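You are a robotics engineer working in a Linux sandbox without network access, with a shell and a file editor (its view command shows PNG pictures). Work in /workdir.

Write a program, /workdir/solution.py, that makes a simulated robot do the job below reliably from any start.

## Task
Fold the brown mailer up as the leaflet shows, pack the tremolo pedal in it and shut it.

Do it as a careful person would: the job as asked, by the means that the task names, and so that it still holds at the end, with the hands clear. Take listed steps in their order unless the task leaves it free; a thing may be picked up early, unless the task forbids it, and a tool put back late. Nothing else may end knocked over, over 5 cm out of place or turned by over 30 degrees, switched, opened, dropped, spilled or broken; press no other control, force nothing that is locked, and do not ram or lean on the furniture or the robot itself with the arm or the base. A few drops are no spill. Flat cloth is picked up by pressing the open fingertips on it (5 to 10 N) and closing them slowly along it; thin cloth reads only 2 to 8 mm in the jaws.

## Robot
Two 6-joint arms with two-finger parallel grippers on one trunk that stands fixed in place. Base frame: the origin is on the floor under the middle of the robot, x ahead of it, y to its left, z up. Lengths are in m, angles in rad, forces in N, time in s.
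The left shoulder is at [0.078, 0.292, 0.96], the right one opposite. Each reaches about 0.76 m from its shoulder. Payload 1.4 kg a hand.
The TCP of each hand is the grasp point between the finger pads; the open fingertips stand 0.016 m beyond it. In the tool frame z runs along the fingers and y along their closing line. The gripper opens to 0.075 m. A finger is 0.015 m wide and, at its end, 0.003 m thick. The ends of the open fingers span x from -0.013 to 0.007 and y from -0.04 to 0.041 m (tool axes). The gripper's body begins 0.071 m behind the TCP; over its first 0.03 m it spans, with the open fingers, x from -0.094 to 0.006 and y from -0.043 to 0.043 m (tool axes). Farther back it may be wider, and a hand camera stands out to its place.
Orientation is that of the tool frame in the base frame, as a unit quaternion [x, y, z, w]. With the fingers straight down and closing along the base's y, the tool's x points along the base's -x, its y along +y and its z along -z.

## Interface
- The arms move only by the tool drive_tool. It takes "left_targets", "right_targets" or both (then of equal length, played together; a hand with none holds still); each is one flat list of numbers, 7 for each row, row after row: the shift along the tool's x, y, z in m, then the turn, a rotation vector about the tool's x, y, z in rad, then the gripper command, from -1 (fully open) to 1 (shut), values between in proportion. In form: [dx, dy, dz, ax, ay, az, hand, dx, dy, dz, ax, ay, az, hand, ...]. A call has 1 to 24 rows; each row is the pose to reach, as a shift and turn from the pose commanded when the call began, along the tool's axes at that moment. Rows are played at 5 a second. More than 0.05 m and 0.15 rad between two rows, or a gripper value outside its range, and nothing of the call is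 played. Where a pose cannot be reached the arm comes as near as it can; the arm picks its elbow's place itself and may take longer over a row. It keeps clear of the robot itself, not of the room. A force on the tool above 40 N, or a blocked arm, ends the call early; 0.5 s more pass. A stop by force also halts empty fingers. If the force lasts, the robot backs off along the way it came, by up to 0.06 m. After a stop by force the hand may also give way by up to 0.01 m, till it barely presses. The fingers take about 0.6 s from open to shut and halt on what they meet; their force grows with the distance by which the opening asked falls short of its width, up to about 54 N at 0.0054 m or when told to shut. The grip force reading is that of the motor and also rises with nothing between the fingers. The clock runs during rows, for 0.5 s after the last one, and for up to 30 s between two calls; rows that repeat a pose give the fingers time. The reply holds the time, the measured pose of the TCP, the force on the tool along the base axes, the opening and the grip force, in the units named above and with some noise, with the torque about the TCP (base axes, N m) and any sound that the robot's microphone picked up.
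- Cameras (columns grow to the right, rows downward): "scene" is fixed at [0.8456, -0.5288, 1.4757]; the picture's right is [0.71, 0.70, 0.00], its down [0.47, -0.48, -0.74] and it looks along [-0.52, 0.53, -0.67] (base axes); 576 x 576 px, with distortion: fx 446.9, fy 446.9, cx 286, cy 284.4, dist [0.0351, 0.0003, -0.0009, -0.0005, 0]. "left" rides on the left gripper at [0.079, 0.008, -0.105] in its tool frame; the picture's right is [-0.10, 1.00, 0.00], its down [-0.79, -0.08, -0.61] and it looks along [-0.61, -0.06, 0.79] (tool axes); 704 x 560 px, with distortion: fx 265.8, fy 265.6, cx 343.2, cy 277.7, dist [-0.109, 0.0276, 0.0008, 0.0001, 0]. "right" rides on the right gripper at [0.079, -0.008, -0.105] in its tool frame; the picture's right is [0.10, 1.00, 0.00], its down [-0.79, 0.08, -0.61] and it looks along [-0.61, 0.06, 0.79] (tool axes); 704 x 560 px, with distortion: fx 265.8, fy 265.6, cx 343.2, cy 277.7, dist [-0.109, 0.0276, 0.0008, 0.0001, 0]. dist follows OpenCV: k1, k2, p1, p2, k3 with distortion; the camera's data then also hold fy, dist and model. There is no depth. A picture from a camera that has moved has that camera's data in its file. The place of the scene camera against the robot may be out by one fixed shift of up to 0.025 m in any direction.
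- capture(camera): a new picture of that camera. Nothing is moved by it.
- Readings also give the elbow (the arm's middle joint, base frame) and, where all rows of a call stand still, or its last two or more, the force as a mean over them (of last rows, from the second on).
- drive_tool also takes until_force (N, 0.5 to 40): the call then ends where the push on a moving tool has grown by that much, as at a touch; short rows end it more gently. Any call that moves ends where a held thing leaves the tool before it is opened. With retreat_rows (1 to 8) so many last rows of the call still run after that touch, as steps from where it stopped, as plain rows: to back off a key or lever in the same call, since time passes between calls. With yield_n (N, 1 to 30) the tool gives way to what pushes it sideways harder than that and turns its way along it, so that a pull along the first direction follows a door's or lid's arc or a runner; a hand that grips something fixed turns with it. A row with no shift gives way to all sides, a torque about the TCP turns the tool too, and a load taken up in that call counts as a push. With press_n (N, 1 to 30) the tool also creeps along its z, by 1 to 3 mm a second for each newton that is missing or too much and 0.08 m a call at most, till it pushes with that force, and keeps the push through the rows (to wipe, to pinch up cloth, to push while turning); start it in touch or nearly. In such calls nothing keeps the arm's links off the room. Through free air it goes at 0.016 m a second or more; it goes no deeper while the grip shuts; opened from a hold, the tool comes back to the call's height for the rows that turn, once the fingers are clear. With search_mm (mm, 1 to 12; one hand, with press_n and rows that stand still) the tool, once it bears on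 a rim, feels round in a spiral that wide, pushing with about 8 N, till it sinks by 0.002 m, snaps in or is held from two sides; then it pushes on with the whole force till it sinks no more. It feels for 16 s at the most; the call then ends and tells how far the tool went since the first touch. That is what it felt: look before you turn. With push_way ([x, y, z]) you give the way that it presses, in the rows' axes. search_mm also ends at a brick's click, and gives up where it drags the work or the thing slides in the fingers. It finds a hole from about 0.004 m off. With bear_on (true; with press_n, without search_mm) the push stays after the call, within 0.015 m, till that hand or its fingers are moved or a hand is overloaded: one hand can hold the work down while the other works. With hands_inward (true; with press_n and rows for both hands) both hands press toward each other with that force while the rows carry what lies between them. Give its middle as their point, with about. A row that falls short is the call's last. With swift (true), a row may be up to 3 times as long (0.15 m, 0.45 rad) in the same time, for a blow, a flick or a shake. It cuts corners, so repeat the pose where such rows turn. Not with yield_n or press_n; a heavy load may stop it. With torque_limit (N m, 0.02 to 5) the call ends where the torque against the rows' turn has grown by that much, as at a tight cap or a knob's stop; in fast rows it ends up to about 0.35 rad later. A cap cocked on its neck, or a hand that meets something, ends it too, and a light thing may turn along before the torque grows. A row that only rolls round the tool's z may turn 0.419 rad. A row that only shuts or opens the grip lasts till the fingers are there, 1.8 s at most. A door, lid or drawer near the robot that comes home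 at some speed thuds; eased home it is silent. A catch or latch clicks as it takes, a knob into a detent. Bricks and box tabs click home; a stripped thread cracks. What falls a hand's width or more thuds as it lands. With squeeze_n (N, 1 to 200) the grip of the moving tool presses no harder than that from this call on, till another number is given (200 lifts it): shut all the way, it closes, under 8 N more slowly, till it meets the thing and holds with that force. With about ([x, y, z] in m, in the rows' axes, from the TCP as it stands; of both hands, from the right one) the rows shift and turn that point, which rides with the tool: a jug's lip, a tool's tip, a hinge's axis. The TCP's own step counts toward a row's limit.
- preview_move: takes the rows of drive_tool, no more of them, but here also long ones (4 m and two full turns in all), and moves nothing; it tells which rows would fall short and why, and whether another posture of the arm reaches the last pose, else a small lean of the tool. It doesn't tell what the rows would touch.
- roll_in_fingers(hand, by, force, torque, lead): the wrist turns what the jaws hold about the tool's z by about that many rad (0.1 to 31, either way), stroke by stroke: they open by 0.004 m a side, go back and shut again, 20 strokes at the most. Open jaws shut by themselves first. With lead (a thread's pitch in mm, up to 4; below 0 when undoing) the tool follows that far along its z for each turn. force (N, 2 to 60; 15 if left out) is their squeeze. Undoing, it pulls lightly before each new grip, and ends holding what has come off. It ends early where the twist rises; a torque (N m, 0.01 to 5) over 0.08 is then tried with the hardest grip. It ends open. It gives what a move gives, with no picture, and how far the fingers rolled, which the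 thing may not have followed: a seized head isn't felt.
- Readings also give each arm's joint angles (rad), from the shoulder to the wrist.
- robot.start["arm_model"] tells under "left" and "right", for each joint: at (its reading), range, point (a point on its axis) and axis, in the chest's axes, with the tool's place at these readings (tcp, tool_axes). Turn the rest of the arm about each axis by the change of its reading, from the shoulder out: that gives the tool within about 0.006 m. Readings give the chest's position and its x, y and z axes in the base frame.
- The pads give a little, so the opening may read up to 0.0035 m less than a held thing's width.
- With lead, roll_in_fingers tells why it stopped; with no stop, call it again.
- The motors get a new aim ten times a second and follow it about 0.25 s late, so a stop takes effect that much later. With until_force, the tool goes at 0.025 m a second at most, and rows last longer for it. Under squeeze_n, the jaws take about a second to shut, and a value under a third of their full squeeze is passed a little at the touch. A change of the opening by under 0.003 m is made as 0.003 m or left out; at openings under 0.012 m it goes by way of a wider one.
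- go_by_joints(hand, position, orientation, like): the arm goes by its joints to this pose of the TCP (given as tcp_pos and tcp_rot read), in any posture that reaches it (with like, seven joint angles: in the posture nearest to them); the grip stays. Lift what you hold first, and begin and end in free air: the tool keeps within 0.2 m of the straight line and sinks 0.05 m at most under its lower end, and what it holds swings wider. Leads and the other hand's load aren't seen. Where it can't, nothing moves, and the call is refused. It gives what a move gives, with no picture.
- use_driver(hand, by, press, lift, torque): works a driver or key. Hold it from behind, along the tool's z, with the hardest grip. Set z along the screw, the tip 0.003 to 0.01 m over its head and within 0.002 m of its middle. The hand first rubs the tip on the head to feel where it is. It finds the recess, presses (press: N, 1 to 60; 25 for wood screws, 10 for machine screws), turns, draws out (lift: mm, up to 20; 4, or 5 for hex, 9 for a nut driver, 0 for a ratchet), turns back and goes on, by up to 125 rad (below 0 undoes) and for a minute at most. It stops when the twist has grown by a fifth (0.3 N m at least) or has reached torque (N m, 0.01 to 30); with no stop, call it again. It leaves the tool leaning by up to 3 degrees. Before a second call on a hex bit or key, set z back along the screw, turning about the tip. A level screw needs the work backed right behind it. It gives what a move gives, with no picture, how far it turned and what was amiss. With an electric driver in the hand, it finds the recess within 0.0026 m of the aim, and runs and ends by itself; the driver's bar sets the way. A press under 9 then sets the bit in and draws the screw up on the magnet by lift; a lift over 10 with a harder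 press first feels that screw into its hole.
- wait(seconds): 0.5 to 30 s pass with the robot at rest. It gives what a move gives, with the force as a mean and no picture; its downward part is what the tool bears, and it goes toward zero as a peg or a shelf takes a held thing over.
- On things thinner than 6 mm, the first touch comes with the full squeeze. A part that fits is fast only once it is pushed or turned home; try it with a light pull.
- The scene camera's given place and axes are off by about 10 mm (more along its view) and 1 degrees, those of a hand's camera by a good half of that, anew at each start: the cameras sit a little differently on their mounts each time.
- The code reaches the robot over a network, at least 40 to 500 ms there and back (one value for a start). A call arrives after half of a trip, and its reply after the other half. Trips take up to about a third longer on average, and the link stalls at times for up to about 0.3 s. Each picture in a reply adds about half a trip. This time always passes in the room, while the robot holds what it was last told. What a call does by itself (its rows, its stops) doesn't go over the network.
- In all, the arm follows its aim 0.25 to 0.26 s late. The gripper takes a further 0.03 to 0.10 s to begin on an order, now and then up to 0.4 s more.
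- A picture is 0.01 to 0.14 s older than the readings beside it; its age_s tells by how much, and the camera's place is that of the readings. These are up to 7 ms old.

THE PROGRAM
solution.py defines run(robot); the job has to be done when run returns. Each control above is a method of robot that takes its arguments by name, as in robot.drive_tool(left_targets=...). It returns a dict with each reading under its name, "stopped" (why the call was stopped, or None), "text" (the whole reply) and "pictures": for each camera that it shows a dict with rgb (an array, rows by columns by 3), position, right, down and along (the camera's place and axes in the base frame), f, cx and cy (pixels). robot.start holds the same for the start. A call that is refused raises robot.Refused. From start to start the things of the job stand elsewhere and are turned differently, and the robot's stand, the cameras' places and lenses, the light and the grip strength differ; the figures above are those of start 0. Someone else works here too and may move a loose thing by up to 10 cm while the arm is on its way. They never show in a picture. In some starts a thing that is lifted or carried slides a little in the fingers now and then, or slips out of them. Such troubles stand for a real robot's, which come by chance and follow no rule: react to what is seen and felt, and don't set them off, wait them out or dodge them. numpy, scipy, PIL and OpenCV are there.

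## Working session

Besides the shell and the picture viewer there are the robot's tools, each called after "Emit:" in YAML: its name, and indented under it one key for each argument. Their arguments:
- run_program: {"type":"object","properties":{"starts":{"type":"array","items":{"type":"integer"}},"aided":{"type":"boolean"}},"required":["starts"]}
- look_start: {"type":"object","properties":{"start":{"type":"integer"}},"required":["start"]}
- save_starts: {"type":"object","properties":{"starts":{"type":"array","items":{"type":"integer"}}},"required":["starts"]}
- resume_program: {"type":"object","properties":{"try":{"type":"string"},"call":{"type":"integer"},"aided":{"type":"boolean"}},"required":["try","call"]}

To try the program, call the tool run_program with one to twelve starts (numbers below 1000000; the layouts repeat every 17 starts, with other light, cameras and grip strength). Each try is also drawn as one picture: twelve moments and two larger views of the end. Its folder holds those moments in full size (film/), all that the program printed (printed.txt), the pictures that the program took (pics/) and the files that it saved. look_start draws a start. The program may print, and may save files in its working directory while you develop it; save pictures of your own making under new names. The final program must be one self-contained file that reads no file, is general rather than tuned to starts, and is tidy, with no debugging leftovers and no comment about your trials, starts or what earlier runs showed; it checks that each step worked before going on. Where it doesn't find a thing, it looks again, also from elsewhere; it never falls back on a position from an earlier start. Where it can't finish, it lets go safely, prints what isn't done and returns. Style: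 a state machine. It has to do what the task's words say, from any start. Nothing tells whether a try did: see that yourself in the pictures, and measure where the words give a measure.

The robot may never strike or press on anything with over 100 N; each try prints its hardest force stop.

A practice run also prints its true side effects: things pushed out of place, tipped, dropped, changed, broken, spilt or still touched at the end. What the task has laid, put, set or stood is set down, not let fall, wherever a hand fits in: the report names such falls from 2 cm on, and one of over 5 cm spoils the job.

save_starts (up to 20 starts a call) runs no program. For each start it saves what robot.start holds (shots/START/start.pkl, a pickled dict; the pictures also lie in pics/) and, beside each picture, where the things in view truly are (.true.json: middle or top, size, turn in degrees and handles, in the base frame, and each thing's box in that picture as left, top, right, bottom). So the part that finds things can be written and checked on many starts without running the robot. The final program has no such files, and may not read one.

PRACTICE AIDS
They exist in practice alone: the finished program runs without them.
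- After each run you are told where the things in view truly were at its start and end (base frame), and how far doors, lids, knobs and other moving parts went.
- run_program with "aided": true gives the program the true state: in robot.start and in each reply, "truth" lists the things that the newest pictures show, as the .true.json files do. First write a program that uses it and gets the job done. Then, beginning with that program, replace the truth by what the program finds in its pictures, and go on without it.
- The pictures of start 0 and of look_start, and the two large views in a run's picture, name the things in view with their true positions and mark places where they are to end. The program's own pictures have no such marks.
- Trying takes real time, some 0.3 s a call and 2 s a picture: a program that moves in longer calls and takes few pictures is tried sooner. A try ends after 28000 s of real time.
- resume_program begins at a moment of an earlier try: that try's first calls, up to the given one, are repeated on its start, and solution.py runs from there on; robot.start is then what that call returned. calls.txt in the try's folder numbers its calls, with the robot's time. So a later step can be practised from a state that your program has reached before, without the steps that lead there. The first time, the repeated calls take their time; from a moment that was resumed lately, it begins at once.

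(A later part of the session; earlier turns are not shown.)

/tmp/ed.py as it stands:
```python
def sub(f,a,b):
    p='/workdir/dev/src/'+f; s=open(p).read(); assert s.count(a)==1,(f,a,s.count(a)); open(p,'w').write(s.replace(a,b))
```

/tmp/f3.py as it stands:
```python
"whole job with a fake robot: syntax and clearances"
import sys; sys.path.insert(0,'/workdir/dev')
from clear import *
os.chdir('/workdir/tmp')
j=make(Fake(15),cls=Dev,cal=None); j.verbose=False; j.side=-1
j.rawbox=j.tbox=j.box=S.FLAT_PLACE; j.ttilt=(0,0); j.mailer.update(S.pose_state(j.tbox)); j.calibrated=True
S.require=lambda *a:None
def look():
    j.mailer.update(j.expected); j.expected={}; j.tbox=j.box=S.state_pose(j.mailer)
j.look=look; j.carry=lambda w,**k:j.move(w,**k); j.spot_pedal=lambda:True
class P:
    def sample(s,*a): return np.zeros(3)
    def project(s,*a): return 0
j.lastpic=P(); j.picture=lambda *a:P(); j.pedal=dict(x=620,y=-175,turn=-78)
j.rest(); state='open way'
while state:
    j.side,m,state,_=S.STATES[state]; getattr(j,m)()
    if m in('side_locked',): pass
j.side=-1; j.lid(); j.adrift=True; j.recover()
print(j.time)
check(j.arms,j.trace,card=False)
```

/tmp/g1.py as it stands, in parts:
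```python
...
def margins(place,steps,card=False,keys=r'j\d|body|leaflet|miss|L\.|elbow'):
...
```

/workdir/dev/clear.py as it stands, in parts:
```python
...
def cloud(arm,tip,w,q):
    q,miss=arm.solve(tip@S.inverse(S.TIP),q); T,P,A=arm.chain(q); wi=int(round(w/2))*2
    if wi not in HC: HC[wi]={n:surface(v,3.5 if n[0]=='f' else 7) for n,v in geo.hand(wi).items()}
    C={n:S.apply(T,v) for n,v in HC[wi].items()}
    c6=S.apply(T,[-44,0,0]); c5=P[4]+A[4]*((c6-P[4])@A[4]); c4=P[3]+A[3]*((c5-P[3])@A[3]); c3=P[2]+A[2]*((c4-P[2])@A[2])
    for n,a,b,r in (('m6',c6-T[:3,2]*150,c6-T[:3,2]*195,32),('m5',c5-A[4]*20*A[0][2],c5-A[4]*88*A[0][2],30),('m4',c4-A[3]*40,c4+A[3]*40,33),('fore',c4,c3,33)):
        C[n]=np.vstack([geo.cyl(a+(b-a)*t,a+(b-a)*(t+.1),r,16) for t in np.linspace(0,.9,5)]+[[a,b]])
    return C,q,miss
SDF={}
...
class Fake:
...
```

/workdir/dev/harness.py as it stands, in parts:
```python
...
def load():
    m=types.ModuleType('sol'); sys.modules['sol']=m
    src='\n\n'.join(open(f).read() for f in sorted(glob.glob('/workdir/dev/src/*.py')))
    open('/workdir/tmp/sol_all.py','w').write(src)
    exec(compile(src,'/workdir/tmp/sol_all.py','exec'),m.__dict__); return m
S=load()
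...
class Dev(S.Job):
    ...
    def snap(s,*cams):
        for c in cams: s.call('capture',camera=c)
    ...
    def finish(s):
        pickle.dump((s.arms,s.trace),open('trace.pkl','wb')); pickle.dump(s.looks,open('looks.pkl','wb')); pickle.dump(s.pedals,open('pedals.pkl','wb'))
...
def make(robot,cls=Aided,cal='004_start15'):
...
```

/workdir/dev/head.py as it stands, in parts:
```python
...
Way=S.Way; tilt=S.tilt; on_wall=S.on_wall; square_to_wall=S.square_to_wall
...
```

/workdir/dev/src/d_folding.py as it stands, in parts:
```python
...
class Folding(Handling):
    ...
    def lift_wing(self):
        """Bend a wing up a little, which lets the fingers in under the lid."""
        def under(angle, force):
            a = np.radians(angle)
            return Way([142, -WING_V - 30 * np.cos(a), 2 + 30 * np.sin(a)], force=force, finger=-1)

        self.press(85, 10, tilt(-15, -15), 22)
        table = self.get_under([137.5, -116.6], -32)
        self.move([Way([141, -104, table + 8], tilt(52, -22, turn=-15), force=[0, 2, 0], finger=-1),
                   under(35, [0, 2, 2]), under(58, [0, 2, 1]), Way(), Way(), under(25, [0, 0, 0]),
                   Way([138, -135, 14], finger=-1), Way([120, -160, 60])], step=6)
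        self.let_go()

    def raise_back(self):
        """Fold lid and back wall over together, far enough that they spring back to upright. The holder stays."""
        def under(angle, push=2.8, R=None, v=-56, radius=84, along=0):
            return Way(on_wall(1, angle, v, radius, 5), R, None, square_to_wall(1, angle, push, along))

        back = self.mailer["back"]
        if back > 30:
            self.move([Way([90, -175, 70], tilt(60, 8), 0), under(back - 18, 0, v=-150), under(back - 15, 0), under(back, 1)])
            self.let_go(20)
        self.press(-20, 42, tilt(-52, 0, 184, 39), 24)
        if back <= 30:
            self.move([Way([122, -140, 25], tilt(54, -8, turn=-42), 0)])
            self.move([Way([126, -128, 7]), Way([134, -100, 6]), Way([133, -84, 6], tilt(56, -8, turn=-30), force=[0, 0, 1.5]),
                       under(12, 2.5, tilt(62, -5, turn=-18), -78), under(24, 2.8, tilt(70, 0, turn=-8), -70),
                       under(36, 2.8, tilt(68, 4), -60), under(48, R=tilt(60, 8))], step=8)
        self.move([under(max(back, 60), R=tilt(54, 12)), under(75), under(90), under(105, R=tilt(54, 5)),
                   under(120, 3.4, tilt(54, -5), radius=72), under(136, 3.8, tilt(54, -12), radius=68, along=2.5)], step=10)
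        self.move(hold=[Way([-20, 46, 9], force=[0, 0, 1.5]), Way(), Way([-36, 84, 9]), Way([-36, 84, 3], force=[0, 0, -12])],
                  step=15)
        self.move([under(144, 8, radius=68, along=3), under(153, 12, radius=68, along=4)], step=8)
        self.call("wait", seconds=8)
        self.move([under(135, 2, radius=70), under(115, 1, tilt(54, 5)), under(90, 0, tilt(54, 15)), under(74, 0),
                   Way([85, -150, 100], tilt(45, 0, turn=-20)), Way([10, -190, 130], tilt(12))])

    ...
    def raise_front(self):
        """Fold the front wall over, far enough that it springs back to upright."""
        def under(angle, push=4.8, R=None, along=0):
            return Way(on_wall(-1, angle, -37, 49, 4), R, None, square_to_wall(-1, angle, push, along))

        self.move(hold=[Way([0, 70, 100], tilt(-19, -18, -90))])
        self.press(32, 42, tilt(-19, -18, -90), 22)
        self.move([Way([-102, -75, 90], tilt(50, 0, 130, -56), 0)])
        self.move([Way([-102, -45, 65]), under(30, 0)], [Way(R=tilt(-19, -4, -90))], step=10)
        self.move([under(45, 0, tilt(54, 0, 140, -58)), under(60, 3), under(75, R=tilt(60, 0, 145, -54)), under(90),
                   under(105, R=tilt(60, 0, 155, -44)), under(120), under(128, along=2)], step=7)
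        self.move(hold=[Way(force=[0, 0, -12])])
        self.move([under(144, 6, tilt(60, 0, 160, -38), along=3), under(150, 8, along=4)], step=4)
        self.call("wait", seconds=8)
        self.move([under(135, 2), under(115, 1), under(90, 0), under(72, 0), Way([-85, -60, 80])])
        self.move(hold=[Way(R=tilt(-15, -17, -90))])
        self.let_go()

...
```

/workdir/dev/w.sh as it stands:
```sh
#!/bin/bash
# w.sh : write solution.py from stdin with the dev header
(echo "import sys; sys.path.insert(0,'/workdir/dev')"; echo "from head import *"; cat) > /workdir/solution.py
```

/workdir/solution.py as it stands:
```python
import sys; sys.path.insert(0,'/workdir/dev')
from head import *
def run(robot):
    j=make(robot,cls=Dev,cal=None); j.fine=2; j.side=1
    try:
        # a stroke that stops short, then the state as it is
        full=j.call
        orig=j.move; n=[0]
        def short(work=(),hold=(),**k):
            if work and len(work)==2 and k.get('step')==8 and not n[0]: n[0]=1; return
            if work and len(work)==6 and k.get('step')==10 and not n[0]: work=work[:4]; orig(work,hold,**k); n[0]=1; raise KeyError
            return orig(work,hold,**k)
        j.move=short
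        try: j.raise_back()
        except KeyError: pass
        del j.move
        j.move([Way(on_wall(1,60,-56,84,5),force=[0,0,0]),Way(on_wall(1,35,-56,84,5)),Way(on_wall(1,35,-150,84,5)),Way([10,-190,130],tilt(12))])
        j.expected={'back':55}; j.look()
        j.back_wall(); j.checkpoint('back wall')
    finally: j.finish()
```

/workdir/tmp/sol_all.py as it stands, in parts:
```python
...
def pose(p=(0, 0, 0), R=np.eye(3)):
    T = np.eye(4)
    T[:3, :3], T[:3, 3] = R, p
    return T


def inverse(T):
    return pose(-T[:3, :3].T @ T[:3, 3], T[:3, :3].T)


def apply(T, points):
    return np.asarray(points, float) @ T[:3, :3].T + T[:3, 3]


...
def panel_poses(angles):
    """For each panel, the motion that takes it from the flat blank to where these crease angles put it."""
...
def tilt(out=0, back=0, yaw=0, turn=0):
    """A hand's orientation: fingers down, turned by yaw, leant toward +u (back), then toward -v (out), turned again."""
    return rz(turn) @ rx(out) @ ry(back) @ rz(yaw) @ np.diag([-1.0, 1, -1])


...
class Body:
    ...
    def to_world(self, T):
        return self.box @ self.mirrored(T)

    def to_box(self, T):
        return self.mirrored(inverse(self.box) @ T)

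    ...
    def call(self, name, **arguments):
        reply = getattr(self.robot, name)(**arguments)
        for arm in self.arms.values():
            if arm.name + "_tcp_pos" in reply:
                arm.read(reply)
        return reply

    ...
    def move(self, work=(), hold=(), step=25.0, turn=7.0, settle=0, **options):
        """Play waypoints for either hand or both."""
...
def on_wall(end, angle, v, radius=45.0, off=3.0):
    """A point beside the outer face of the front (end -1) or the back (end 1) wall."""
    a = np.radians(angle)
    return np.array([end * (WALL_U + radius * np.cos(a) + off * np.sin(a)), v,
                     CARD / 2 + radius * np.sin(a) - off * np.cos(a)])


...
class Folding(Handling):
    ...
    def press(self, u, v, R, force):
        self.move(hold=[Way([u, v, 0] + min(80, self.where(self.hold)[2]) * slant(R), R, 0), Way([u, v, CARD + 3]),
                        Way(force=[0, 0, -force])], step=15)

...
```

```bash
cd /workdir; cat runs/083_start41/log.txt | cut -c1-200; python3 dev/clear.py runs/083_start41 | cut -c1-250; tail -22 runs/083_start41/texts.txt | cut -c1-150
```

```text
106 short: R[-29,45,-7] F[-1,1,23] w0 
107 short: L[121,-138,25] F[-1,0,1] w0 
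108 short: L[112,-60,56] F[5,-6,-1] w0 box[3,-2,-3,0,0] B44 lw34 L4
109 short: L[26,-55,82] F[3,0,0] w0 box[3,-3,-4,0,0] B112 lw22
110 run: L[12,-188,130] F[2,0,0] w0 box[3,-3,-4,0,0] B51 L1
   look#0 398 0.97 err [0.2, 0.3, 0.4] B52/51 1.6s
   !! stopped in row 9 (left hand): the arm was blocked; the commanded pose is now the measured one
108 short l.plate leaflet -11; l.m6 leaflet -4; l.m5 leaflet -34; l.f10~L 0; l.f10~lw 0
109 short l.m5 leaflet -6
110 run l.m5 leaflet -69; l.plate leaflet -34; l.f11 leaflet -13; l.cyl leaflet -8; l.m6 leaflet -18
left_tcp_pos: [0.4466, 0.2498, 0.8219]
left_tcp_rot: [-0.002, 0.878, -0.479, -0.001]
left_wrist_force: [1.3, 0.1, -0.6]
left_moment: [-0.02, 0.02, 0.01]
left_width: 0.0
left_grasp_force: 46.2
left_joint angles: [-0.206, 0.995, 0.0, 1.319, 1.136, 0.604, -0.365]
left_elbow: [0.296, 0.349, 1.1041]
right_tcp_pos: [0.3702, 0.0069, 0.7576]
right_tcp_rot: [0.875, -0.198, 0.113, -0.426]
right_wrist_force: [0.1, 0.3, 2.3]
right_moment: [0.04, 0.05, -0.05]
right_width: 0.0
right_grasp_force: 41.4
right_joint angles: [0.785, 0.747, 0.0, 2.475, -0.969, 1.332, -1.798]
right_elbow: [0.201, -0.159, 1.1541]
left joints allow a turn about the tool's z of: [1.745, -2.443]
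the left forearm leant on something, up to 26 N
chest position: [0.0001, 0.0, 0.96]
chest axes: [[1.0, 0.0, 0.0], [0.0, 1.0, 0.0], [0.0, 0.0, 1.0]]
stops so far: 1
stopped in row 9 (left hand): the arm was blocked; the commanded pose is now the measured one
```

View /workdir/runs/083_start41/film.png

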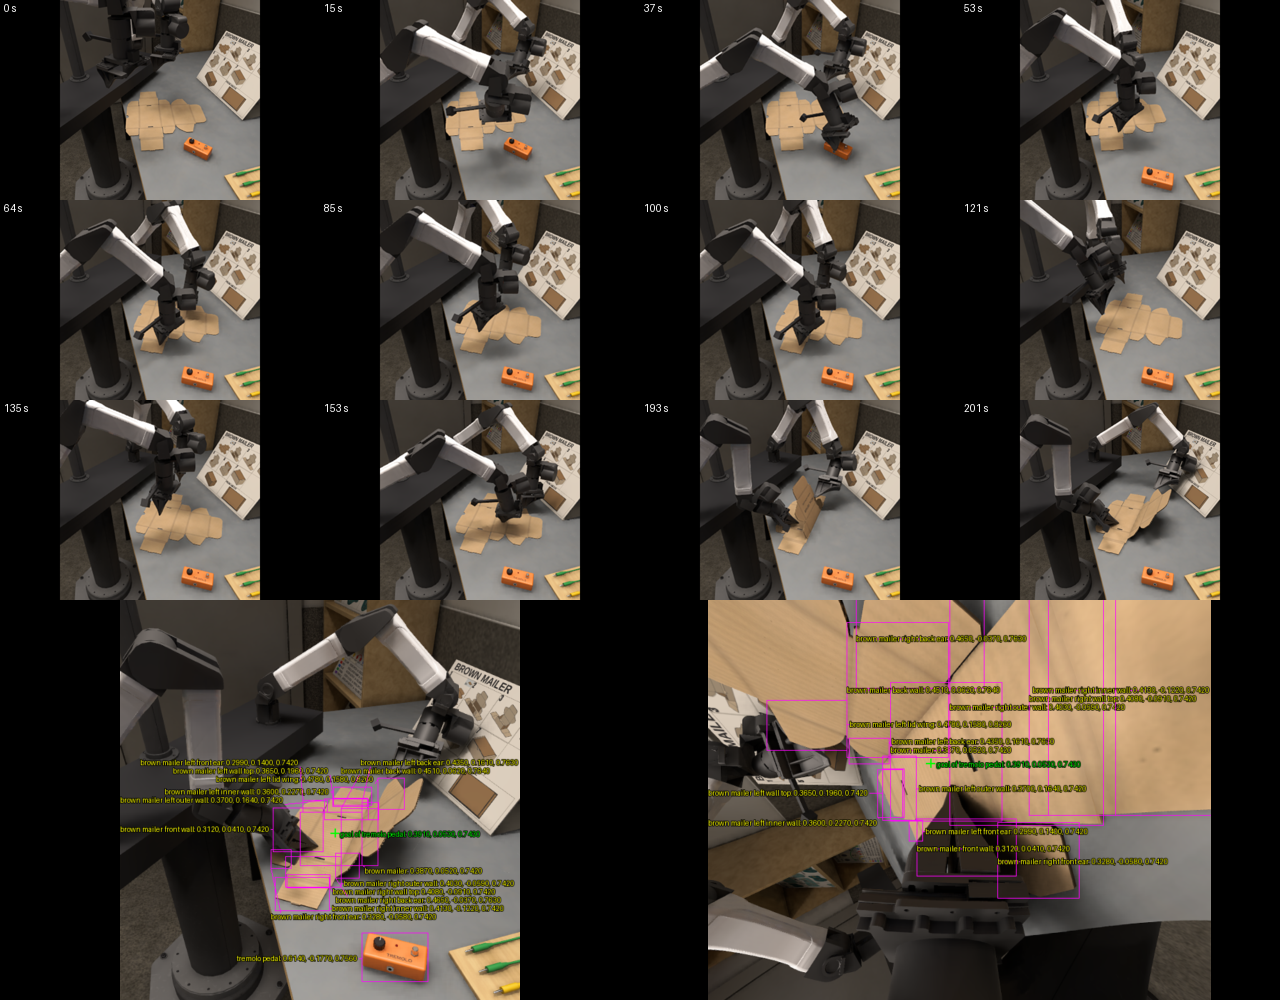

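```bash
cd /workdir; cat > /tmp/s6.py <<'E'
import sys; sys.path.insert(0,'/workdir/dev')
from clear import *
os.chdir('/workdir/tmp')
j=make(Fake(15),cls=Dev,cal=None); j.verbose=False; j.side=1; j.box=S.FLAT_PLACE
arm=j.arms[1]; tilt=S.tilt; on_wall=S.on_wall
def m(p,R,w=0):
    C,q,miss=cloud(arm,j.to_world(S.pose(p,R)),w,arm.home)
    l={k:((790+0.8*(V[:,2]-740)-V[:,0]-V[:,1])/1.62).min() for k,V in C.items()}; k=min(l,key=l.get)
    t={k:V[:,2].min()-740 for k,V in C.items() if k not in('f10','f-10')}
    r=np.degrees(np.minimum(q-arm.limits[:,0],arm.limits[:,1]-q))
    return '%s %.0f table %.0f j%d %.0f miss %.0f'%(k,l[k],min(t.values()),r.argmin()+1,r.min(),miss)
def u(a,v=-56,r=84): return on_wall(1,a,v,r,5)
if __name__=='__main__':
    from scipy.spatial.transform import Rotation
    T=j.to_box(S.pose([446.6,249.8,821.9],Rotation.from_quat([-0.002,0.878,-0.479,-0.001]).as_matrix())@S.TIP); print('blocked',m(T[:3,3],T[:3,:3]))
    for p,R in (([122,-140,25],(54,-8,0,-42)),([126,-128,7],(54,-8,0,-42)),([134,-100,6],(54,-8,0,-42)),([133,-84,6],(56,-8,0,-30)),(u(12,-78),(62,-5,0,-18)),(u(24,-70),(70,0,0,-8)),(u(36,-60),(68,4,0,0)),(u(48),(60,8,0,0)),(u(60),(54,12,0,0)),(u(74),(54,15,0,0)),([85,-150,100],(45,0,0,-20))):
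        print(np.round(p),R,m(p,tilt(*R)),'|',m(p,tilt(*R[:3],R[3]-8)),'|',m(p,tilt(*R[:3],R[3]-16)))
E
python3 /tmp/s6.py; grep -h "pedal box" -r runs/*/printed.txt shots/*/pics/*.true.json 2>/dev/null | head -3 | cut -c1-100; python3 - <<'E'
import pickle,glob,json
for i in range(17):
    seen={}
    for f in glob.glob(f'/workdir/shots/{i}/pics/*.true.json'):
        T=json.load(open(f)); T=T if isinstance(T,list) else T.get('things',T)
        for t in T:
            if 'leaflet' in t['name'] or 'box' in t['name']: seen[t['name']]=(t['centre'],t.get('size'),t.get('yaw'),t.get('tilt'))
    print(i,seen)
E
```

```text
blocked m5 -62 table 75 j4 23 miss 0
[ 122 -140   25] (54, -8, 0, -42) plate 10 table 31 j3 39 miss 0 | plate 23 table 31 j3 35 miss 0 | plate 37 table 31 j3 32 miss 0
[ 126 -128    7] (54, -8, 0, -42) plate 4 table 13 j4 39 miss 0 | plate 17 table 13 j4 33 miss 0 | plate 31 table 13 j4 29 miss 0
[ 134 -100    6] (54, -8, 0, -42) plate 12 table 12 j4 40 miss 0 | plate 25 table 12 j4 35 miss 0 | plate 39 table 12 j4 32 miss 0
[133 -84   6] (56, -8, 0, -30) plate 3 table 9 j4 46 miss 0 | plate 14 table 9 j4 39 miss 0 | plate 26 table 9 j4 33 miss 0
[130. -78.  14.] (62, -5, 0, -18) plate -10 table 9 j5 39 miss 0 | plate -2 table 9 j4 45 miss 0 | plate 8 table 9 j4 35 miss 0
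[125. -70.  31.] (70, 0, 0, -8) m5 -22 table 15 j5 22 miss 0 | plate -10 table 15 j5 28 miss 0 | plate 0 table 15 j5 35 miss 0
[117. -60.  47.] (68, 4, 0, 0) m5 -42 table 31 j5 20 miss 0 | m5 -15 table 31 j5 23 miss 0 | plate 6 table 31 j5 27 miss 0
[106. -56.  60.] (60, 8, 0, 0) m5 -20 table 52 j5 28 miss 0 | m5 -0 table 52 j5 29 miss 0 | m5 23 table 52 j5 32 miss 0
[ 93. -56.  72.] (54, 12, 0, 0) m5 -2 table 66 j5 33 miss 0 | m5 12 table 66 j5 33 miss 0 | m5 31 table 66 j5 35 miss 0
[ 74. -56.  81.] (54, 15, 0, 0) m5 8 table 72 j4 29 miss 0 | m5 21 table 72 j5 33 miss 0 | m5 38 table 72 j5 34 miss 0
[  85 -150  100] (45, 0, 0, -20) plate 36 table 118 j5 47 miss 0 | plate 43 table 118 j5 50 miss 0 | plate 52 table 118 j3 48 miss 0
0 {}
1 {}
2 {}
3 {}
4 {}
5 {}
6 {}
7 {}
8 {}
9 {}
10 {'mailer leaflet': ([0.623, 0.35, 0.873], [0.42, 0.193, 0.265], -43.0, 0)}
11 {}
12 {}
13 {}
14 {}
15 {}
16 {}
```

```bash
cd /workdir; python3 - <<'E'
import sys; sys.path.insert(0,'/tmp')
from ed import sub
sub('d_folding.py',"""            self.move([Way([90, -175, 70], tilt(60, 8), 0), under(back - 18, 0, v=-150), under(back - 15, 0), under(back, 1)])
""","""            self.move([Way([90, -160, 70], tilt(50, -8, turn=-38), 0), under(back - 18, 0, v=-135),
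                       under(back - 14, 0, tilt(56, 0, turn=-22), -72), under(back, 1, tilt(56, 8, turn=-8))], step=15)
""")
sub('d_folding.py',"""under(24, 2.8, tilt(70, 0, turn=-8), -70),
                       under(36, 2.8, tilt(68, 4), -60), under(48, R=tilt(60, 8))], step=8)""","""under(24, 2.8, tilt(70, 0, turn=-12), -70),
                       under(36, 2.8, tilt(68, 4, turn=-8), -60), under(48, R=tilt(60, 8, turn=-5))], step=8)""")
E
python3 /tmp/f3.py | cut -c1-200 | head -5
cat > /tmp/s7.py <<'E'
import sys; sys.path.insert(0,'/tmp')
from g1 import *
for b in (35,50,65): print(b,margins((390,55,9),[(1,'raise_back',{'back':b})]))
E
python3 /tmp/s7.py
sed -i 's/j.move(\[Way(on_wall(1,60.*/j.move([Way(on_wall(1,60,-56,84,5),force=[0,0,0]),Way(on_wall(1,38,-56,84,5),tilt(50,0,turn=-30)),Way(on_wall(1,35,-140,84,5)),Way([10,-190,130],tilt(12))])/' solution.py
```

```text
647.8000000000004
8 lift_wing l.f11 leaflet -2; l.plate leaflet -4
13 raise_back l.plate leaflet -12; l.m5 leaflet -15
14 raise_back l.m5 leaflet -6
114 fold_ear l.plate leaflet -2; l.m5 leaflet -8
35 dev116 raise_back:l.m5 leaflet -9
50 dev116 
65 dev116 
```

Emit:
resume_program:
  try: "082_start41"
  call: 104
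  aided: true

```text
start 41: the program crashed; ended at 290 s after 33 calls; force stops 0; side effects: pedal box is still touched; picture: runs/084_start41/film.png
truly, at the start (base frame, m): brown mailer middle [0.315, 0.035, 0.741], turned -56.0 degrees; tremolo pedal middle [0.574, -0.06, 0.756], turned -6.0 degrees; brown mailer inside top [0.318, 0.038, 0.743], turned -56.0 degrees; brown mailer left back ear middle [0.321, 0.16, 0.741], turned to 0.0 degrees (shut 90.0, open 0.0); brown mailer left outer wall middle [0.252, 0.129, 0.741], turned to -0.0 degrees (shut 90.0, open 0.0); brown mailer left wall top middle [0.235, 0.156, 0.741], turned to -0.0 degrees (shut 90.0, open 0.0); brown mailer back wall middle [0.378, 0.077, 0.741], turned to -0.0 degrees (shut 90.0, open 0.0); brown mailer left inner wall middle [0.217, 0.182, 0.741], turned to -0.0 degrees (shut 90.0, open 0.0); brown mailer left lid wing middle [0.388, 0.195, 0.741], turned to 0.0 degrees (shut 90.0, open 0.0); brown mailer left front ear middle [0.198, 0.078, 0.741], turned to -0.0 degrees (shut 90.0, open 0.0); brown mailer lid middle [0.439, 0.118, 0.741], turned to -0.0 degrees (shut 90.0, open 0.0); brown mailer front wall middle [0.252, -0.006, 0.741], turned to 0.0 degrees (shut 90.0, open 0.0); brown mailer right front ear middle [0.308, -0.089, 0.741], turned to -0.0 degrees (shut 90.0, open 0.0); brown mailer right back ear middle [0.431, -0.007, 0.741], turned to 0.0 degrees (shut 90.0, open 0.0); brown mailer tuck flap middle [0.498, 0.157, 0.741], turned to -0.0 degrees (shut 90.0, open 0.0); brown mailer right wall top middle [0.395, -0.085, 0.741], turned to -0.0 degrees (shut 90.0, open 0.0)
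truly, at the end (base frame, m): brown mailer middle [0.35, -0.075, 0.742], turned -96.0 degrees; tremolo pedal middle [0.614, -0.177, 0.756], turned 12.0 degrees; brown mailer inside top [0.354, -0.076, 0.743], turned -96.0 degrees; brown mailer left back ear middle [0.411, 0.019, 0.769], turned to 0.7 degrees (shut 90.0, open 0.0); brown mailer left outer wall middle [0.361, 0.037, 0.742], turned to 0.5 degrees (shut 90.0, open 0.0); brown mailer left wall top middle [0.365, 0.069, 0.742], turned to 0.4 degrees (shut 90.0, open 0.0); brown mailer right outer wall middle [0.338, -0.187, 0.741], turned to -0.0 degrees (shut 90.0, open 0.0); brown mailer right front ear middle [0.266, -0.167, 0.742], turned to 0.4 degrees (shut 90.0, open 0.0); brown mailer front wall middle [0.275, -0.067, 0.742], turned to 1.3 degrees (shut 90.0, open 0.0); brown mailer left lid wing middle [0.417, 0.01, 0.844], turned to 22.4 degrees (shut 90.0, open 0.0); brown mailer left inner wall middle [0.368, 0.1, 0.743], turned to 0.3 degrees (shut 90.0, open 0.0); brown mailer right back ear middle [0.391, -0.18, 0.768], turned to -1.3 degrees (shut 90.0, open 0.0); brown mailer back wall middle [0.401, -0.08, 0.77], turned to 79.3 degrees (shut 90.0, open 0.0); brown mailer left front ear middle [0.287, 0.032, 0.743], turned to 1.4 degrees (shut 90.0, open 0.0); brown mailer right wall top middle [0.335, -0.219, 0.741], turned to -0.3 degrees (shut 90.0, open 0.0); brown mailer right inner wall middle [0.332, -0.25, 0.741], turned to 0.3 degrees (shut 90.0, open 0.0)
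truly, parts that move: brown mailer left back ear turns from 90 (shut) to 0 (open) degrees: 0 at the start, -1.6 to 2.1 on the way, 0.7 at the end; brown mailer left outer wall turns from 90 (shut) to 0 (open) degrees: -0 at the start, -0 to 0.5 on the way, 0.5 at the end; brown mailer left wall top turns from 90 (shut) to 0 (open) degrees: -0 at the start, -0.4 to 0.5 on the way, 0.4 at the end; brown mailer back wall turns from 90 (shut) to 0 (open) degrees: -0 at the start, -0 to 136.9 on the way, 79.3 at the end; brown mailer left inner wall turns from 90 (shut) to 0 (open) degrees: -0 at the start, -0 to 0.4 on the way, 0.3 at the end; brown mailer left lid wing turns from 90 (shut) to 0 (open) degrees: 0 at the start, 0 to 36.4 on the way, 22.4 at the end; brown mailer left front ear turns from 90 (shut) to 0 (open) degrees: -0 at the start, -0 to 1.4 on the way, 1.4 at the end; brown mailer lid turns from 90 (shut) to 0 (open) degrees: -0 at the start, -6.1 to 3.2 on the way, -3.3 at the end
Traceback (most recent call last):
  File "solution.py", line 19, in run
    j.back_wall(); j.checkpoint('back wall')
    ~~~~~~~~~~~^^
  File "/workdir/tmp/sol_all.py", line 1336, in back_wall
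    self.raise_back()
    ~~~~~~~~~~~~~~~^^
  File "/workdir/tmp/sol_all.py", line 1070, in raise_back
    self.move(hold=[Way([-20, 46, 9], force=[0, 0, 1.5]), Way(), Way([-36, 84, 9]), Way([-36, 84, 3], force=[0, 0, -12])],
    ~~~~~~~~~^^^^^^^^^^^^^^^^^^^^^^^^^^^^^^^^^^^^^^^^^^^^^^^^^^^^^^^^^^^^^^^^^^^^^^^^^^^^^^^^^^^^^^^^^^^^^^^^^^^^^^^^^^^^^
  File "/workdir/dev/harness.py", line 45, in move
    return s.move1(work,hold,**k)
           ~~~~~~~^^^^^^^^^^^^^^^
  File "/workdir/dev/harness.py", line 47, in move1
    s.last={}; a0=dict(s.tang); ok=super().move(work,hold,**k)
                                   ~~~~~~~~~~~~^^^^^^^^^^^^^^^
  File "/workdir/tmp/sol_all.py", line 366, in move
    raise Hitch(trouble)
sol.Hitch: right hand out of reach, approached as far as the arm can: row 17 (row 17: the arm would meet the robot's body; short by 0.006 m and 0.017 rad)
```

```bash
cd /workdir; cat runs/084_start41/log.txt | cut -c1-200
```

```text
106 short: R[-29,46,-7] F[0,0,22] w0 
107 short: L[122,-138,25] F[-1,0,1] w0 
108 short: L[112,-60,55] F[4,-6,-1] w0 box[3,-3,-4,0,0] B44 lw36 L3
109 short: L[27,-55,81] F[3,0,0] w0 box[3,-3,-4,0,0] B112 lw22
110 run: L[11,-186,129] F[1,1,0] w0 box[3,-3,-4,0,0] B51 L1
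   look#0 397 0.96 err [0.4, -0.5, -0.0] B51/51 1.8s
113 raise_back: L[104,-56,65] F[-1,0,1] w0 B59 lw26
114 let_go: R[-30,51,25] F[0,-1,-2] w0 box[-13,-9,1,8,19] B52 lw22
115 press: R[-28,46,-7] F[-1,1,22] w0 box[0,-1,-3,0,0] B60 lw26 F1
116 raise_back: L[7,-54,53] F[3,3,4] w0 box[0,-1,-3,0,0] lbe-1 B135 lw22 L-2 rbe-1
117 raise_back: R[-41,83,0] F[-11,5,20] w0 box[-19,-40,-3,0,0] lbe2 B122 L0
118 raise_back: L[-13,-57,37] F[1,-13,20] w0 box[-19,-40,-3,0,0] lbe0 B137 lfe1 L-6 rbe-4
120 raise_back: L[11,-187,128] F[-1,0,-1] w0 box[-13,-42,-5,0,0] B61 L-2 rbe-1
   look#1 372 0.97 err [-0.3, -0.9, 0.2] lbe2/-1 B60/61 rbe-1/-1 2.3s
123 raise_back: L[92,-55,72] F[-3,0,0] w0 lbe1 B67
124 let_go: R[-28,55,23] F[0,-1,-1] w0 box[-10,-13,0,8,17] 
125 press: R[-29,44,-3] F[1,1,20] w0 box[0,-1,-4,0,0] B68
126 raise_back: L[7,-54,52] F[2,0,5] w0 box[-1,-1,-4,0,0] lbe-2 B135 L-4 rw-1
127 raise_back: R[-41,83,1] F[-10,5,20] w0 box[-18,-41,-4,0,0] lbe2 B122 L0
128 raise_back: L[-26,-71,11] F[0,-1,0] w0 box[-17,-41,-4,0,0] B80
130 raise_back: L[12,-190,129] F[-2,-1,0] w0 box[-14,-41,-5,0,0] B61 L-2
   look#2 321 0.95 err [0.8, 0.2, 0.3] lbe1/1 B60/61 rbe-1/-1 2.1s
133 raise_back: L[93,-55,74] F[-2,-1,1] w0 B66
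134 let_go: R[-29,55,22] F[1,0,0] w0 box[-10,-14,0,8,17] 
135 press: R[-30,45,-5] F[-1,0,20] w0 box[-2,1,-4,0,0] B68
136 raise_back: L[7,-56,54] F[3,1,3] w0 box[-2,1,-4,0,0] lbe-1 B135 L-3
   !! right hand out of reach, approached as far as the arm can: row 17 (row 17: the arm would meet the robot's body; short by 0.006 m and 0.017 rad)
```

```bash
cd /workdir; dev/w.sh <<'E'
def run(robot):
    j=make(robot,cls=Dev,cal=None); j.fine=2; j.side=1
    try:
        for F,R in ((12,tilt(-52,0,184,39)),(16,tilt(-52,0,184,39)),(20,tilt(-52,0,184,39)),(24,tilt(-52,0,184,39)),(28,tilt(-52,0,184,39))):
            j.say('F',F)
            j.press(-20,42,R,F); j.call('wait',seconds=2)
            j.move(hold=[Way(force=[0,0,0]),Way([-20,42,22])],settle=1)
            if j.ttilt[1]>4:
                j.move(hold=[Way(width=12),Way(),Way()]); j.snap('scene','right'); break
    finally: j.finish()
E
```

```text
(no output)
```

Emit:
resume_program:
  try: "082_start41"
  call: 104
  aided: true

```text
start 41: the program ran to its end; ended at 222 s after 19 calls; force stops 0; side effects: pedal box is still touched; picture: runs/085_start41/film.png
truly, at the start (base frame, m): brown mailer middle [0.315, 0.035, 0.741], turned -56.0 degrees; tremolo pedal middle [0.574, -0.06, 0.756], turned -6.0 degrees; brown mailer inside top [0.318, 0.038, 0.743], turned -56.0 degrees; brown mailer left back ear middle [0.321, 0.16, 0.741], turned to 0.0 degrees (shut 90.0, open 0.0); brown mailer left outer wall middle [0.252, 0.129, 0.741], turned to -0.0 degrees (shut 90.0, open 0.0); brown mailer left wall top middle [0.235, 0.156, 0.741], turned to -0.0 degrees (shut 90.0, open 0.0); brown mailer back wall middle [0.378, 0.077, 0.741], turned to -0.0 degrees (shut 90.0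, open 0.0); brown mailer left inner wall middle [0.217, 0.182, 0.741], turned to -0.0 degrees (shut 90.0, open 0.0); brown mailer left lid wing middle [0.388, 0.195, 0.741], turned to 0.0 degrees (shut 90.0, open 0.0); brown mailer left front ear middle [0.198, 0.078, 0.741], turned to -0.0 degrees (shut 90.0, open 0.0); brown mailer lid middle [0.439, 0.118, 0.741], turned to -0.0 degrees (shut 90.0, open 0.0); brown mailer front wall middle [0.252, -0.006, 0.741], turned to 0.0 degrees (shut 90.0, open 0.0); brown mailer right front ear middle [0.308, -0.089, 0.741], turned to -0.0 degrees (shut 90.0, open 0.0); brown mailer right back ear middle [0.431, -0.007, 0.741], turned to 0.0 degrees (shut 90.0, open 0.0); brown mailer tuck flap middle [0.498, 0.157, 0.741], turned to -0.0 degrees (shut 90.0, open 0.0); brown mailer right wall top middle [0.395, -0.085, 0.741], turned to -0.0 degrees (shut 90.0, open 0.0)
truly, at the end (base frame, m): brown mailer middle [0.381, 0.053, 0.752], turned -78.0 degrees; tremolo pedal middle [0.614, -0.177, 0.756], turned 12.0 degrees; brown mailer inside top [0.385, 0.054, 0.754], turned -78.0 degrees; brown mailer right outer wall middle [0.404, -0.057, 0.752], turned to -0.0 degrees (shut 90.0, open 0.0); brown mailer front wall middle [0.308, 0.037, 0.744], turned to 1.3 degrees (shut 90.0, open 0.0); brown mailer right front ear middle [0.33, -0.06, 0.744], turned to 0.0 degrees (shut 90.0, open 0.0); brown mailer left lid wing middle [0.506, 0.172, 0.777], turned to 22.2 degrees (shut 90.0, open 0.0); brown mailer left back ear middle [0.432, 0.166, 0.76], turned to 0.2 degrees (shut 90.0, open 0.0); brown mailer right wall top middle [0.411, -0.089, 0.752], turned to -0.4 degrees (shut 90.0, open 0.0); brown mailer back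 wall middle [0.455, 0.068, 0.761], turned to -0.2 degrees (shut 90.0, open 0.0); brown mailer right back ear middle [0.473, -0.03, 0.76], turned to 0.2 degrees (shut 90.0, open 0.0); brown mailer left inner wall middle [0.345, 0.225, 0.753], turned to 0.4 degrees (shut 90.0, open 0.0); brown mailer left wall top middle [0.351, 0.195, 0.752], turned to -0.2 degrees (shut 90.0, open 0.0); brown mailer right inner wall middle [0.417, -0.12, 0.752], turned to 0.4 degrees (shut 90.0, open 0.0); brown mailer left outer wall middle [0.358, 0.163, 0.752], turned to 0.3 degrees (shut 90.0, open 0.0); brown mailer left front ear middle [0.288, 0.135, 0.745], turned to 1.2 degrees (shut 90.0, open 0.0)
truly, parts that move: brown mailer left back ear turns from 90 (shut) to 0 (open) degrees: 0 at the start, 0 to 0.2 on the way, 0.2 at the end; brown mailer left outer wall turns from 90 (shut) to 0 (open) degrees: -0 at the start, -0 to 0.5 on the way, 0.3 at the end; brown mailer left wall top turns from 90 (shut) to 0 (open) degrees: -0 at the start, -0.4 to -0 on the way, -0.2 at the end; brown mailer back wall turns from 90 (shut) to 0 (open) degrees: -0 at the start, -0.2 to -0 on the way, -0.2 at the end; brown mailer left inner wall turns from 90 (shut) to 0 (open) degrees: -0 at the start, -0 to 0.4 on the way, 0.4 at the end; brown mailer left lid wing turns from 90 (shut) to 0 (open) degrees: 0 at the start, 0 to 22.3 on the way, 22.2 at the end; brown mailer left front ear turns from 90 (shut) to 0 (open) degrees: -0 at the start, -0 to 1.2 on the way, 1.2 at the end; brown mailer lid turns from 90 (shut) to 0 (open) degrees: -0 at the start, -0 to 0.9 on the way, 0.9 at the end
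```

```bash
cd /workdir; cat runs/085_start41/log.txt | cut -c1-200; ls runs/085_start41/pics | tail -3
```

```text
F 12
106 press: R[-24,43,1] F[0,-1,11] w0 
108 run: R[-19,40,20] F[0,0,0] w0 
F 16
109 press: R[-25,43,-1] F[1,-1,14] w0 
111 run: R[-19,39,22] F[0,0,-1] w0 
F 20
112 press: R[-26,43,-2] F[-1,1,20] w0 box[0,2,0,0,0] 
114 run: R[-19,38,22] F[0,-1,-1] w0 box[0,2,0,0,0] 
F 24
115 press: R[-27,44,-5] F[3,-2,18] w0 box[0,2,0,0,0] 
117 run: R[-19,40,23] F[1,0,-1] w0 box[0,2,0,0,0] 
F 28
118 press: R[-30,46,-8] F[1,-2,23] w0 box[0,2,0,0,0] 
120 run: R[-19,40,20] F[0,-1,0] w0 box[1,1,0,6,14] 
121 run: R[-19,40,20] F[1,-1,-1] w12 box[-3,-1,0,7,11] lfe1 F1
150_scene.png
151_right.json
151_right.png
```

View /workdir/runs/085_start41/pics/151_right.png

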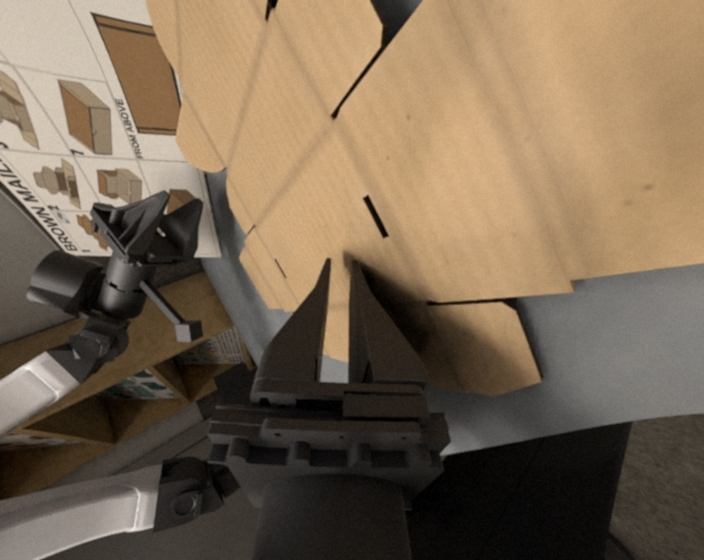

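```bash
cd /workdir; for d in runs/082_*; do grep -E "press: " $d/log.txt | awk -v d=${d:9} '{printf "%s %s  ", $3,$4} END{print d}'; done; grep -E "^(106|109|112|115|118) " -A8 runs/085_start41/texts.txt | grep -E "right_(tcp|width|grasp|mom)" | head -5; grep -A18 -E "^118 " runs/085_start41/texts.txt | grep right
```

```text
R[80,15,-2] F[0,1,23]  R[-26,44,-3] F[3,-1,18]  L[23,44,0] F[-2,1,25]  start34
R[78,14,-2] F[-1,0,22]  R[-27,47,-3] F[3,-2,18]  L[23,51,-1] F[-2,0,24]  start36
R[78,14,-3] F[0,2,24]  R[-29,49,-8] F[-4,2,23]  L[22,45,-1] F[-2,1,26]  start37
R[78,14,-2] F[-1,1,25]  R[-25,47,-3] F[1,-2,19]  L[26,45,1] F[0,1,20]  start39
R[79,13,-2] F[0,1,23]  R[-29,46,-7] F[-1,-1,22]  start41
R[78,13,-2] F[1,1,23]  R[-29,45,-4] F[0,-1,20]  L[24,48,0] F[-3,1,25]  start43
R[78,14,-1] F[1,1,21]  R[-29,46,-5] F[2,0,19]  L[24,46,0] F[-2,0,24]  start44
R[79,13,-2] F[0,1,24]  R[-29,42,-3] F[-1,0,22]  L[24,47,0] F[-2,1,24]  start46
R[79,12,-2] F[-1,2,23]  R[-30,45,-6] F[2,-1,20]  L[23,47,0] F[-4,0,26]  start47
R[80,13,-2] F[0,0,23]  R[-28,46,-5] F[1,0,20]  L[24,48,0] F[-2,0,22]  start48
R[81,15,-2] F[-2,2,22]  R[-28,48,-8] F[0,0,20]  L[24,46,0] F[-1,1,24]  start49
R[80,13,-2] F[1,1,23]  R[-27,43,-2] F[0,0,20]  L[22,46,-1] F[-3,1,25]  start50
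right_tcp_pos: [0.3617, 0.0022, 0.7453]
right_tcp_rot: [0.888, -0.199, 0.094, -0.404]
right_wrist_force: [0.9, 2.5, 22.7]
right_moment: [0.24, -0.19, -0.12]
right_width: 0.0
right_grasp_force: 40.7
right_joint angles: [0.785, 0.749, 0.0, 2.475, -0.909, 1.318, -1.805]
right_elbow: [0.2011, -0.1592, 1.1531]
right joints allow a turn about the tool's z of: [4.014, -0.175]
```

```bash
cd /workdir; cat > /tmp/s8.py <<'E'
import sys; sys.path.insert(0,'/workdir/dev')
from clear import *
os.chdir('/workdir/tmp')
j=make(Fake(15),cls=Dev,cal=None); j.verbose=False; j.side=1; j.box=S.FLAT_PLACE
arm=j.arms[-1]; tilt=S.tilt
for u in (-28,-20,-12,-4,4):
  for R in ((-52,0,184,39),):
    C,q,miss=cloud(arm,j.to_world(S.pose([u,44,3],tilt(*R))),0,arm.home)
    out=''
    for B in (120,128,136):
        PP=S.panel_poses({'back':B}); best=(99,'')
        for n,A in C.items():
            for k in ('back','lid','tuck',('wing',-1),('back ear',-1)):
                V=S.apply(S.inverse(j.box@PP[k]),A); ij=np.clip(np.round(V[:,:2]+400).astype(int),0,899)
                d=np.hypot(SDF[k][ij[:,0],ij[:,1]],np.maximum(np.abs(V[:,2]-1.35)-1.35,0)).min()
                best=min(best,(d,n+'~'+SH[k]))
        out+=' B%d %.0f %s'%(B,*best)
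    print(u,R,out)
E
python3 /tmp/s8.py
```

```text
-28 (-52, 0, 184, 39)  B120 34 plate~L B128 19 plate~L B136 0 plate~rw
-20 (-52, 0, 184, 39)  B120 28 plate~L B128 12 plate~L B136 0 plate~L
-12 (-52, 0, 184, 39)  B120 21 plate~L B128 6 plate~L B136 0 plate~L
-4 (-52, 0, 184, 39)  B120 14 plate~L B128 0 plate~L B136 0 f-11~rw
4 (-52, 0, 184, 39)  B120 7 plate~L B128 0 plate~L B136 0 f-11~rw
```

```bash
cd /workdir; python3 - <<'E'
import sys; sys.path.insert(0,'/tmp')
from ed import sub
sub('d_folding.py',"self.press(-20, 42, tilt(-52, 0, 184, 39), 24)","self.press(-10, 42, tilt(-52, 0, 184, 39), 17)")
sub('d_folding.py',"Way([-20, 46, 9], force=[0, 0, 1.5]), Way(), Way([-36, 84, 9])","Way([-14, 46, 7], force=[0, 0, 1]), Way([-36, 84, 8])")
sub('d_folding.py',"self.press(85, 10, tilt(-15, -15), 22)","self.press(85, 10, tilt(-15, -15), 20)")
sub('d_folding.py',"self.press(32, 42, tilt(-19, -18, -90), 22)","self.press(32, 42, tilt(-19, -18, -90), 18)")
E
dev/w.sh <<'E'
def run(robot):
    go(robot,tries=2,until='right ears',fine=('back wall',))
E
```

```text
(no output)
```

Emit:
resume_program:
  try: "082_start41"
  call: 104
  aided: true

```text
start 41: the program ran to its end; ended at 307 s after 43 calls; force stops 0; side effects: none; picture: runs/086_start41/film.png
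truly, at the start (base frame, m): brown mailer middle [0.315, 0.035, 0.741], turned -56.0 degrees; tremolo pedal middle [0.574, -0.06, 0.756], turned -6.0 degrees; brown mailer inside top [0.318, 0.038, 0.743], turned -56.0 degrees; brown mailer left back ear middle [0.321, 0.16, 0.741], turned to 0.0 degrees (shut 90.0, open 0.0); brown mailer left outer wall middle [0.252, 0.129, 0.741], turned to -0.0 degrees (shut 90.0, open 0.0); brown mailer left wall top middle [0.235, 0.156, 0.741], turned to -0.0 degrees (shut 90.0, open 0.0); brown mailer back wall middle [0.378, 0.077, 0.741], turned to -0.0 degrees (shut 90.0, open 0.0); brown mailer left inner wall middle [0.217, 0.182, 0.741], turned to -0.0 degrees (shut 90.0, open 0.0); brown mailer left lid wing middle [0.388, 0.195, 0.741], turned to 0.0 degrees (shut 90.0, open 0.0); brown mailer left front ear middle [0.198, 0.078, 0.741], turned to -0.0 degrees (shut 90.0, open 0.0); brown mailer lid middle [0.439, 0.118, 0.741], turned to -0.0 degrees (shut 90.0, open 0.0); brown mailer front wall middle [0.252, -0.006, 0.741], turned to 0.0 degrees (shut 90.0, open 0.0); brown mailer right front ear middle [0.308, -0.089, 0.741], turned to -0.0 degrees (shut 90.0, open 0.0); brown mailer right back ear middle [0.431, -0.007, 0.741], turned to 0.0 degrees (shut 90.0, open 0.0); brown mailer tuck flap middle [0.498, 0.157, 0.741], turned to -0.0 degrees (shut 90.0, open 0.0); brown mailer right wall top middle [0.395, -0.085, 0.741], turned to -0.0 degrees (shut 90.0, open 0.0)
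truly, at the end (base frame, m): brown mailer middle [0.399, 0.078, 0.741], turned -80.0 degrees; tremolo pedal middle [0.614, -0.177, 0.756], turned 12.0 degrees; brown mailer inside top [0.403, 0.079, 0.743], turned -80.0 degrees; brown mailer right front ear middle [0.364, -0.028, 0.769], turned to -15.4 degrees (shut 90.0, open 0.0); brown mailer left front ear middle [0.331, 0.167, 0.769], turned to -15.4 degrees (shut 90.0, open 0.0); brown mailer left inner wall middle [0.37, 0.252, 0.743], turned to 0.2 degrees (shut 90.0, open 0.0); brown mailer left wall top middle [0.375, 0.221, 0.743], turned to -0.1 degrees (shut 90.0, open 0.0); brown mailer right inner wall middle [0.429, -0.096, 0.743], turned to 0.0 degrees (shut 90.0, open 0.0); brown mailer left lid wing middle [0.453, 0.18, 0.842], turned to 22.0 degrees (shut 90.0, open 0.0); brown mailer right wall top middle [0.423, -0.065, 0.742], turned to -0.4 degrees (shut 90.0, open 0.0); brown mailer left outer wall middle [0.381, 0.189, 0.742], turned to 0.9 degrees (shut 90.0, open 0.0); brown mailer right outer wall middle [0.418, -0.033, 0.742], turned to 0.8 degrees (shut 90.0, open 0.0); brown mailer right lid wing middle [0.491, -0.001, 0.839], turned to -1.2 degrees (shut 90.0, open 0.0); brown mailer left back ear middle [0.44, 0.186, 0.767], turned to -11.0 degrees (shut 90.0, open 0.0); brown mailer right back ear middle [0.473, -0.01, 0.767], turned to -11.0 degrees (shut 90.0, open 0.0); brown mailer front wall middle [0.352, 0.07, 0.77], turned to 87.7 degrees (shut 90.0, open 0.0)
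truly, parts that move: brown mailer left back ear turns from 90 (shut) to 0 (open) degrees: 0 at the start, -31.1 to 0.4 on the way, -11 at the end; brown mailer left outer wall turns from 90 (shut) to 0 (open) degrees: -0 at the start, -0 to 1 on the way, 0.9 at the end; brown mailer left wall top turns from 90 (shut) to 0 (open) degrees: -0 at the start, -0.4 to -0 on the way, -0.1 at the end; brown mailer back wall turns from 90 (shut) to 0 (open) degrees: -0 at the start, -0 to 147.7 on the way, 73 at the end; brown mailer left inner wall turns from 90 (shut) to 0 (open) degrees: -0 at the start, -0 to 0.4 on the way, 0.2 at the end; brown mailer left lid wing turns from 90 (shut) to 0 (open) degrees: 0 at the start, 0 to 34.5 on the way, 22 at the end; brown mailer left front ear turns from 90 (shut) to 0 (open) degrees: -0 at the start, -31.6 to 0.4 on the way, -15.4 at the end; brown mailer lid turns from 90 (shut) to 0 (open) degrees: -0 at the start, -6.7 to 1.5 on the way, -0.8 at the end
```

```bash
cd /workdir; cat runs/086_start41/log.txt | cut -c1-160
```

```text
106 press: R[-15,42,0] F[-5,3,20] w0 
107 raise_back: L[121,-139,25] F[-1,0,1] w0 
108 raise_back: L[109,-59,55] F[1,-3,-2] w0 box[6,-3,-6,0,0] B50 lw34 L2
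109 raise_back: L[13,-52,58] F[5,0,6] w0 box[6,-3,-6,0,0] B134 lw22 L-7 rw-4
110 raise_back: R[-38,84,0] F[0,1,11] w0 box[-9,-1,4,0,0] B129 L0 rw-1
111 raise_back: L[-11,-57,36] F[2,-3,14] w0 box[-9,-1,4,0,0] lbe-21 B145 rbe-21
113 raise_back: L[9,-187,129] F[1,0,-1] w0 box[-12,1,6,0,0] lbe-15 B87 rbe-15
   look#0 525 0.98 err [0.0, -0.5, -0.3] lbe-14/-15 B88/87 rbe-15/-15 2.6s
116 back_wall: R[-28,108,59] F[0,0,-1] w0 
117 rest: L[-1,-173,115] F[1,0,0] w0 R[1,174,114] F[-3,0,0] w0 
   look#1 542 0.97 err [-0.7, -1.3, -0.2]  1.3s
== back wall call 120 t=224 wall=139 lbe-15 B87 lw22 rbe-15
121 lift_front: R[-109,-39,67] F[0,0,0] w36 L[13,12,179] F[-1,2,-1] w0 
122 lift_front: L[148,14,151] F[-1,2,0] w0 box[5,1,0,20,18] B76
123 lift_front: g6 R[-83,-39,32] F[0,-1,1] w13 box[6,2,-1,11,10] lbe-10 B67 F7 rbe-10
124 lift_front: L[-9,125,180] F[0,-1,1] w0 box[7,2,-1,11,10] 
125 lift_front: g22 R[-81,-41,33] F[-3,0,6] w3 B70 F45
126 lift_front: g19 R[-30,-37,45] F[-1,-1,12] w3 box[10,6,0,0,0] F100
127 lift_front: g19 R[-61,-37,42] F[1,1,1] w3 box[9,5,0,0,0] F60
128 lift_front: R[-67,-117,101] F[1,1,-1] w36 box[-5,3,0,0,0] F49
129 rest: R[0,-175,115] F[-2,0,0] w36 L[1,174,115] F[-2,0,1] w0 box[-5,3,0,0,0] 
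   look#2 487 0.98 err [-0.2, -0.7, -0.3] B73/72 F50/49 1.7s
== start front wall call 132 t=267 wall=228 lbe-11 B72 lw22 F49 rbe-11
133 raise_fron: L[-1,69,99] F[1,0,0] w0 
134 press: L[27,45,2] F[-3,1,23] w0 
135 raise_fron: R[-102,-73,91] F[1,0,1] w0 
136 raise_fron: R[-91,-36,22] F[0,0,0] w0 L[29,45,3] F[-2,1,21] w0 
137 raise_fron: R[-19,-39,40] F[-1,1,3] w0 F130
138 raise_fron: L[30,44,4] F[-2,-1,13] w0 
139 raise_fron: R[-8,-37,26] F[-9,-6,16] w0 box[6,1,1,0,0] B73 lfe-27 F147 rfe-27
141 raise_fron: R[-83,-56,82] F[0,0,-1] w0 box[6,1,2,0,0] lfe-15 F88 rfe-15
142 raise_fron: L[30,44,4] F[-1,0,16] w0 box[6,1,2,0,0] 
143 let_go: L[9,61,85] F[2,0,-1] w0 box[6,1,2,0,0] 
144 take_view: R[-30,-159,110] F[1,-1,0] w0 L[-30,160,110] F[-1,0,0] w0 box[6,1,2,0,0] 
   look#3 394 0.92 err [0.1, -0.1, -0.4] lfe-14/-15 F88/88 rfe-14/-15 2.5s
== front wall call 147 t=307 wall=310 lbe-11 B73 lw22 lfe-15 F88 rfe-15 rbe-11
```

```bash
cd /workdir; sed -i 's/tilt(-52, 0, 184, 39), 17)/tilt(-52, 0, 184, 39), 16)/' dev/src/d_folding.py; python3 /tmp/f3.py | head -3; dev/w.sh <<'E'
def run(robot): go(robot,tries=4)
E
```

```text
644.4000000000004
7 lift_wing l.f11 leaflet -2; l.plate leaflet -4
12 raise_back l.plate leaflet -12; l.m5 leaflet -15
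```

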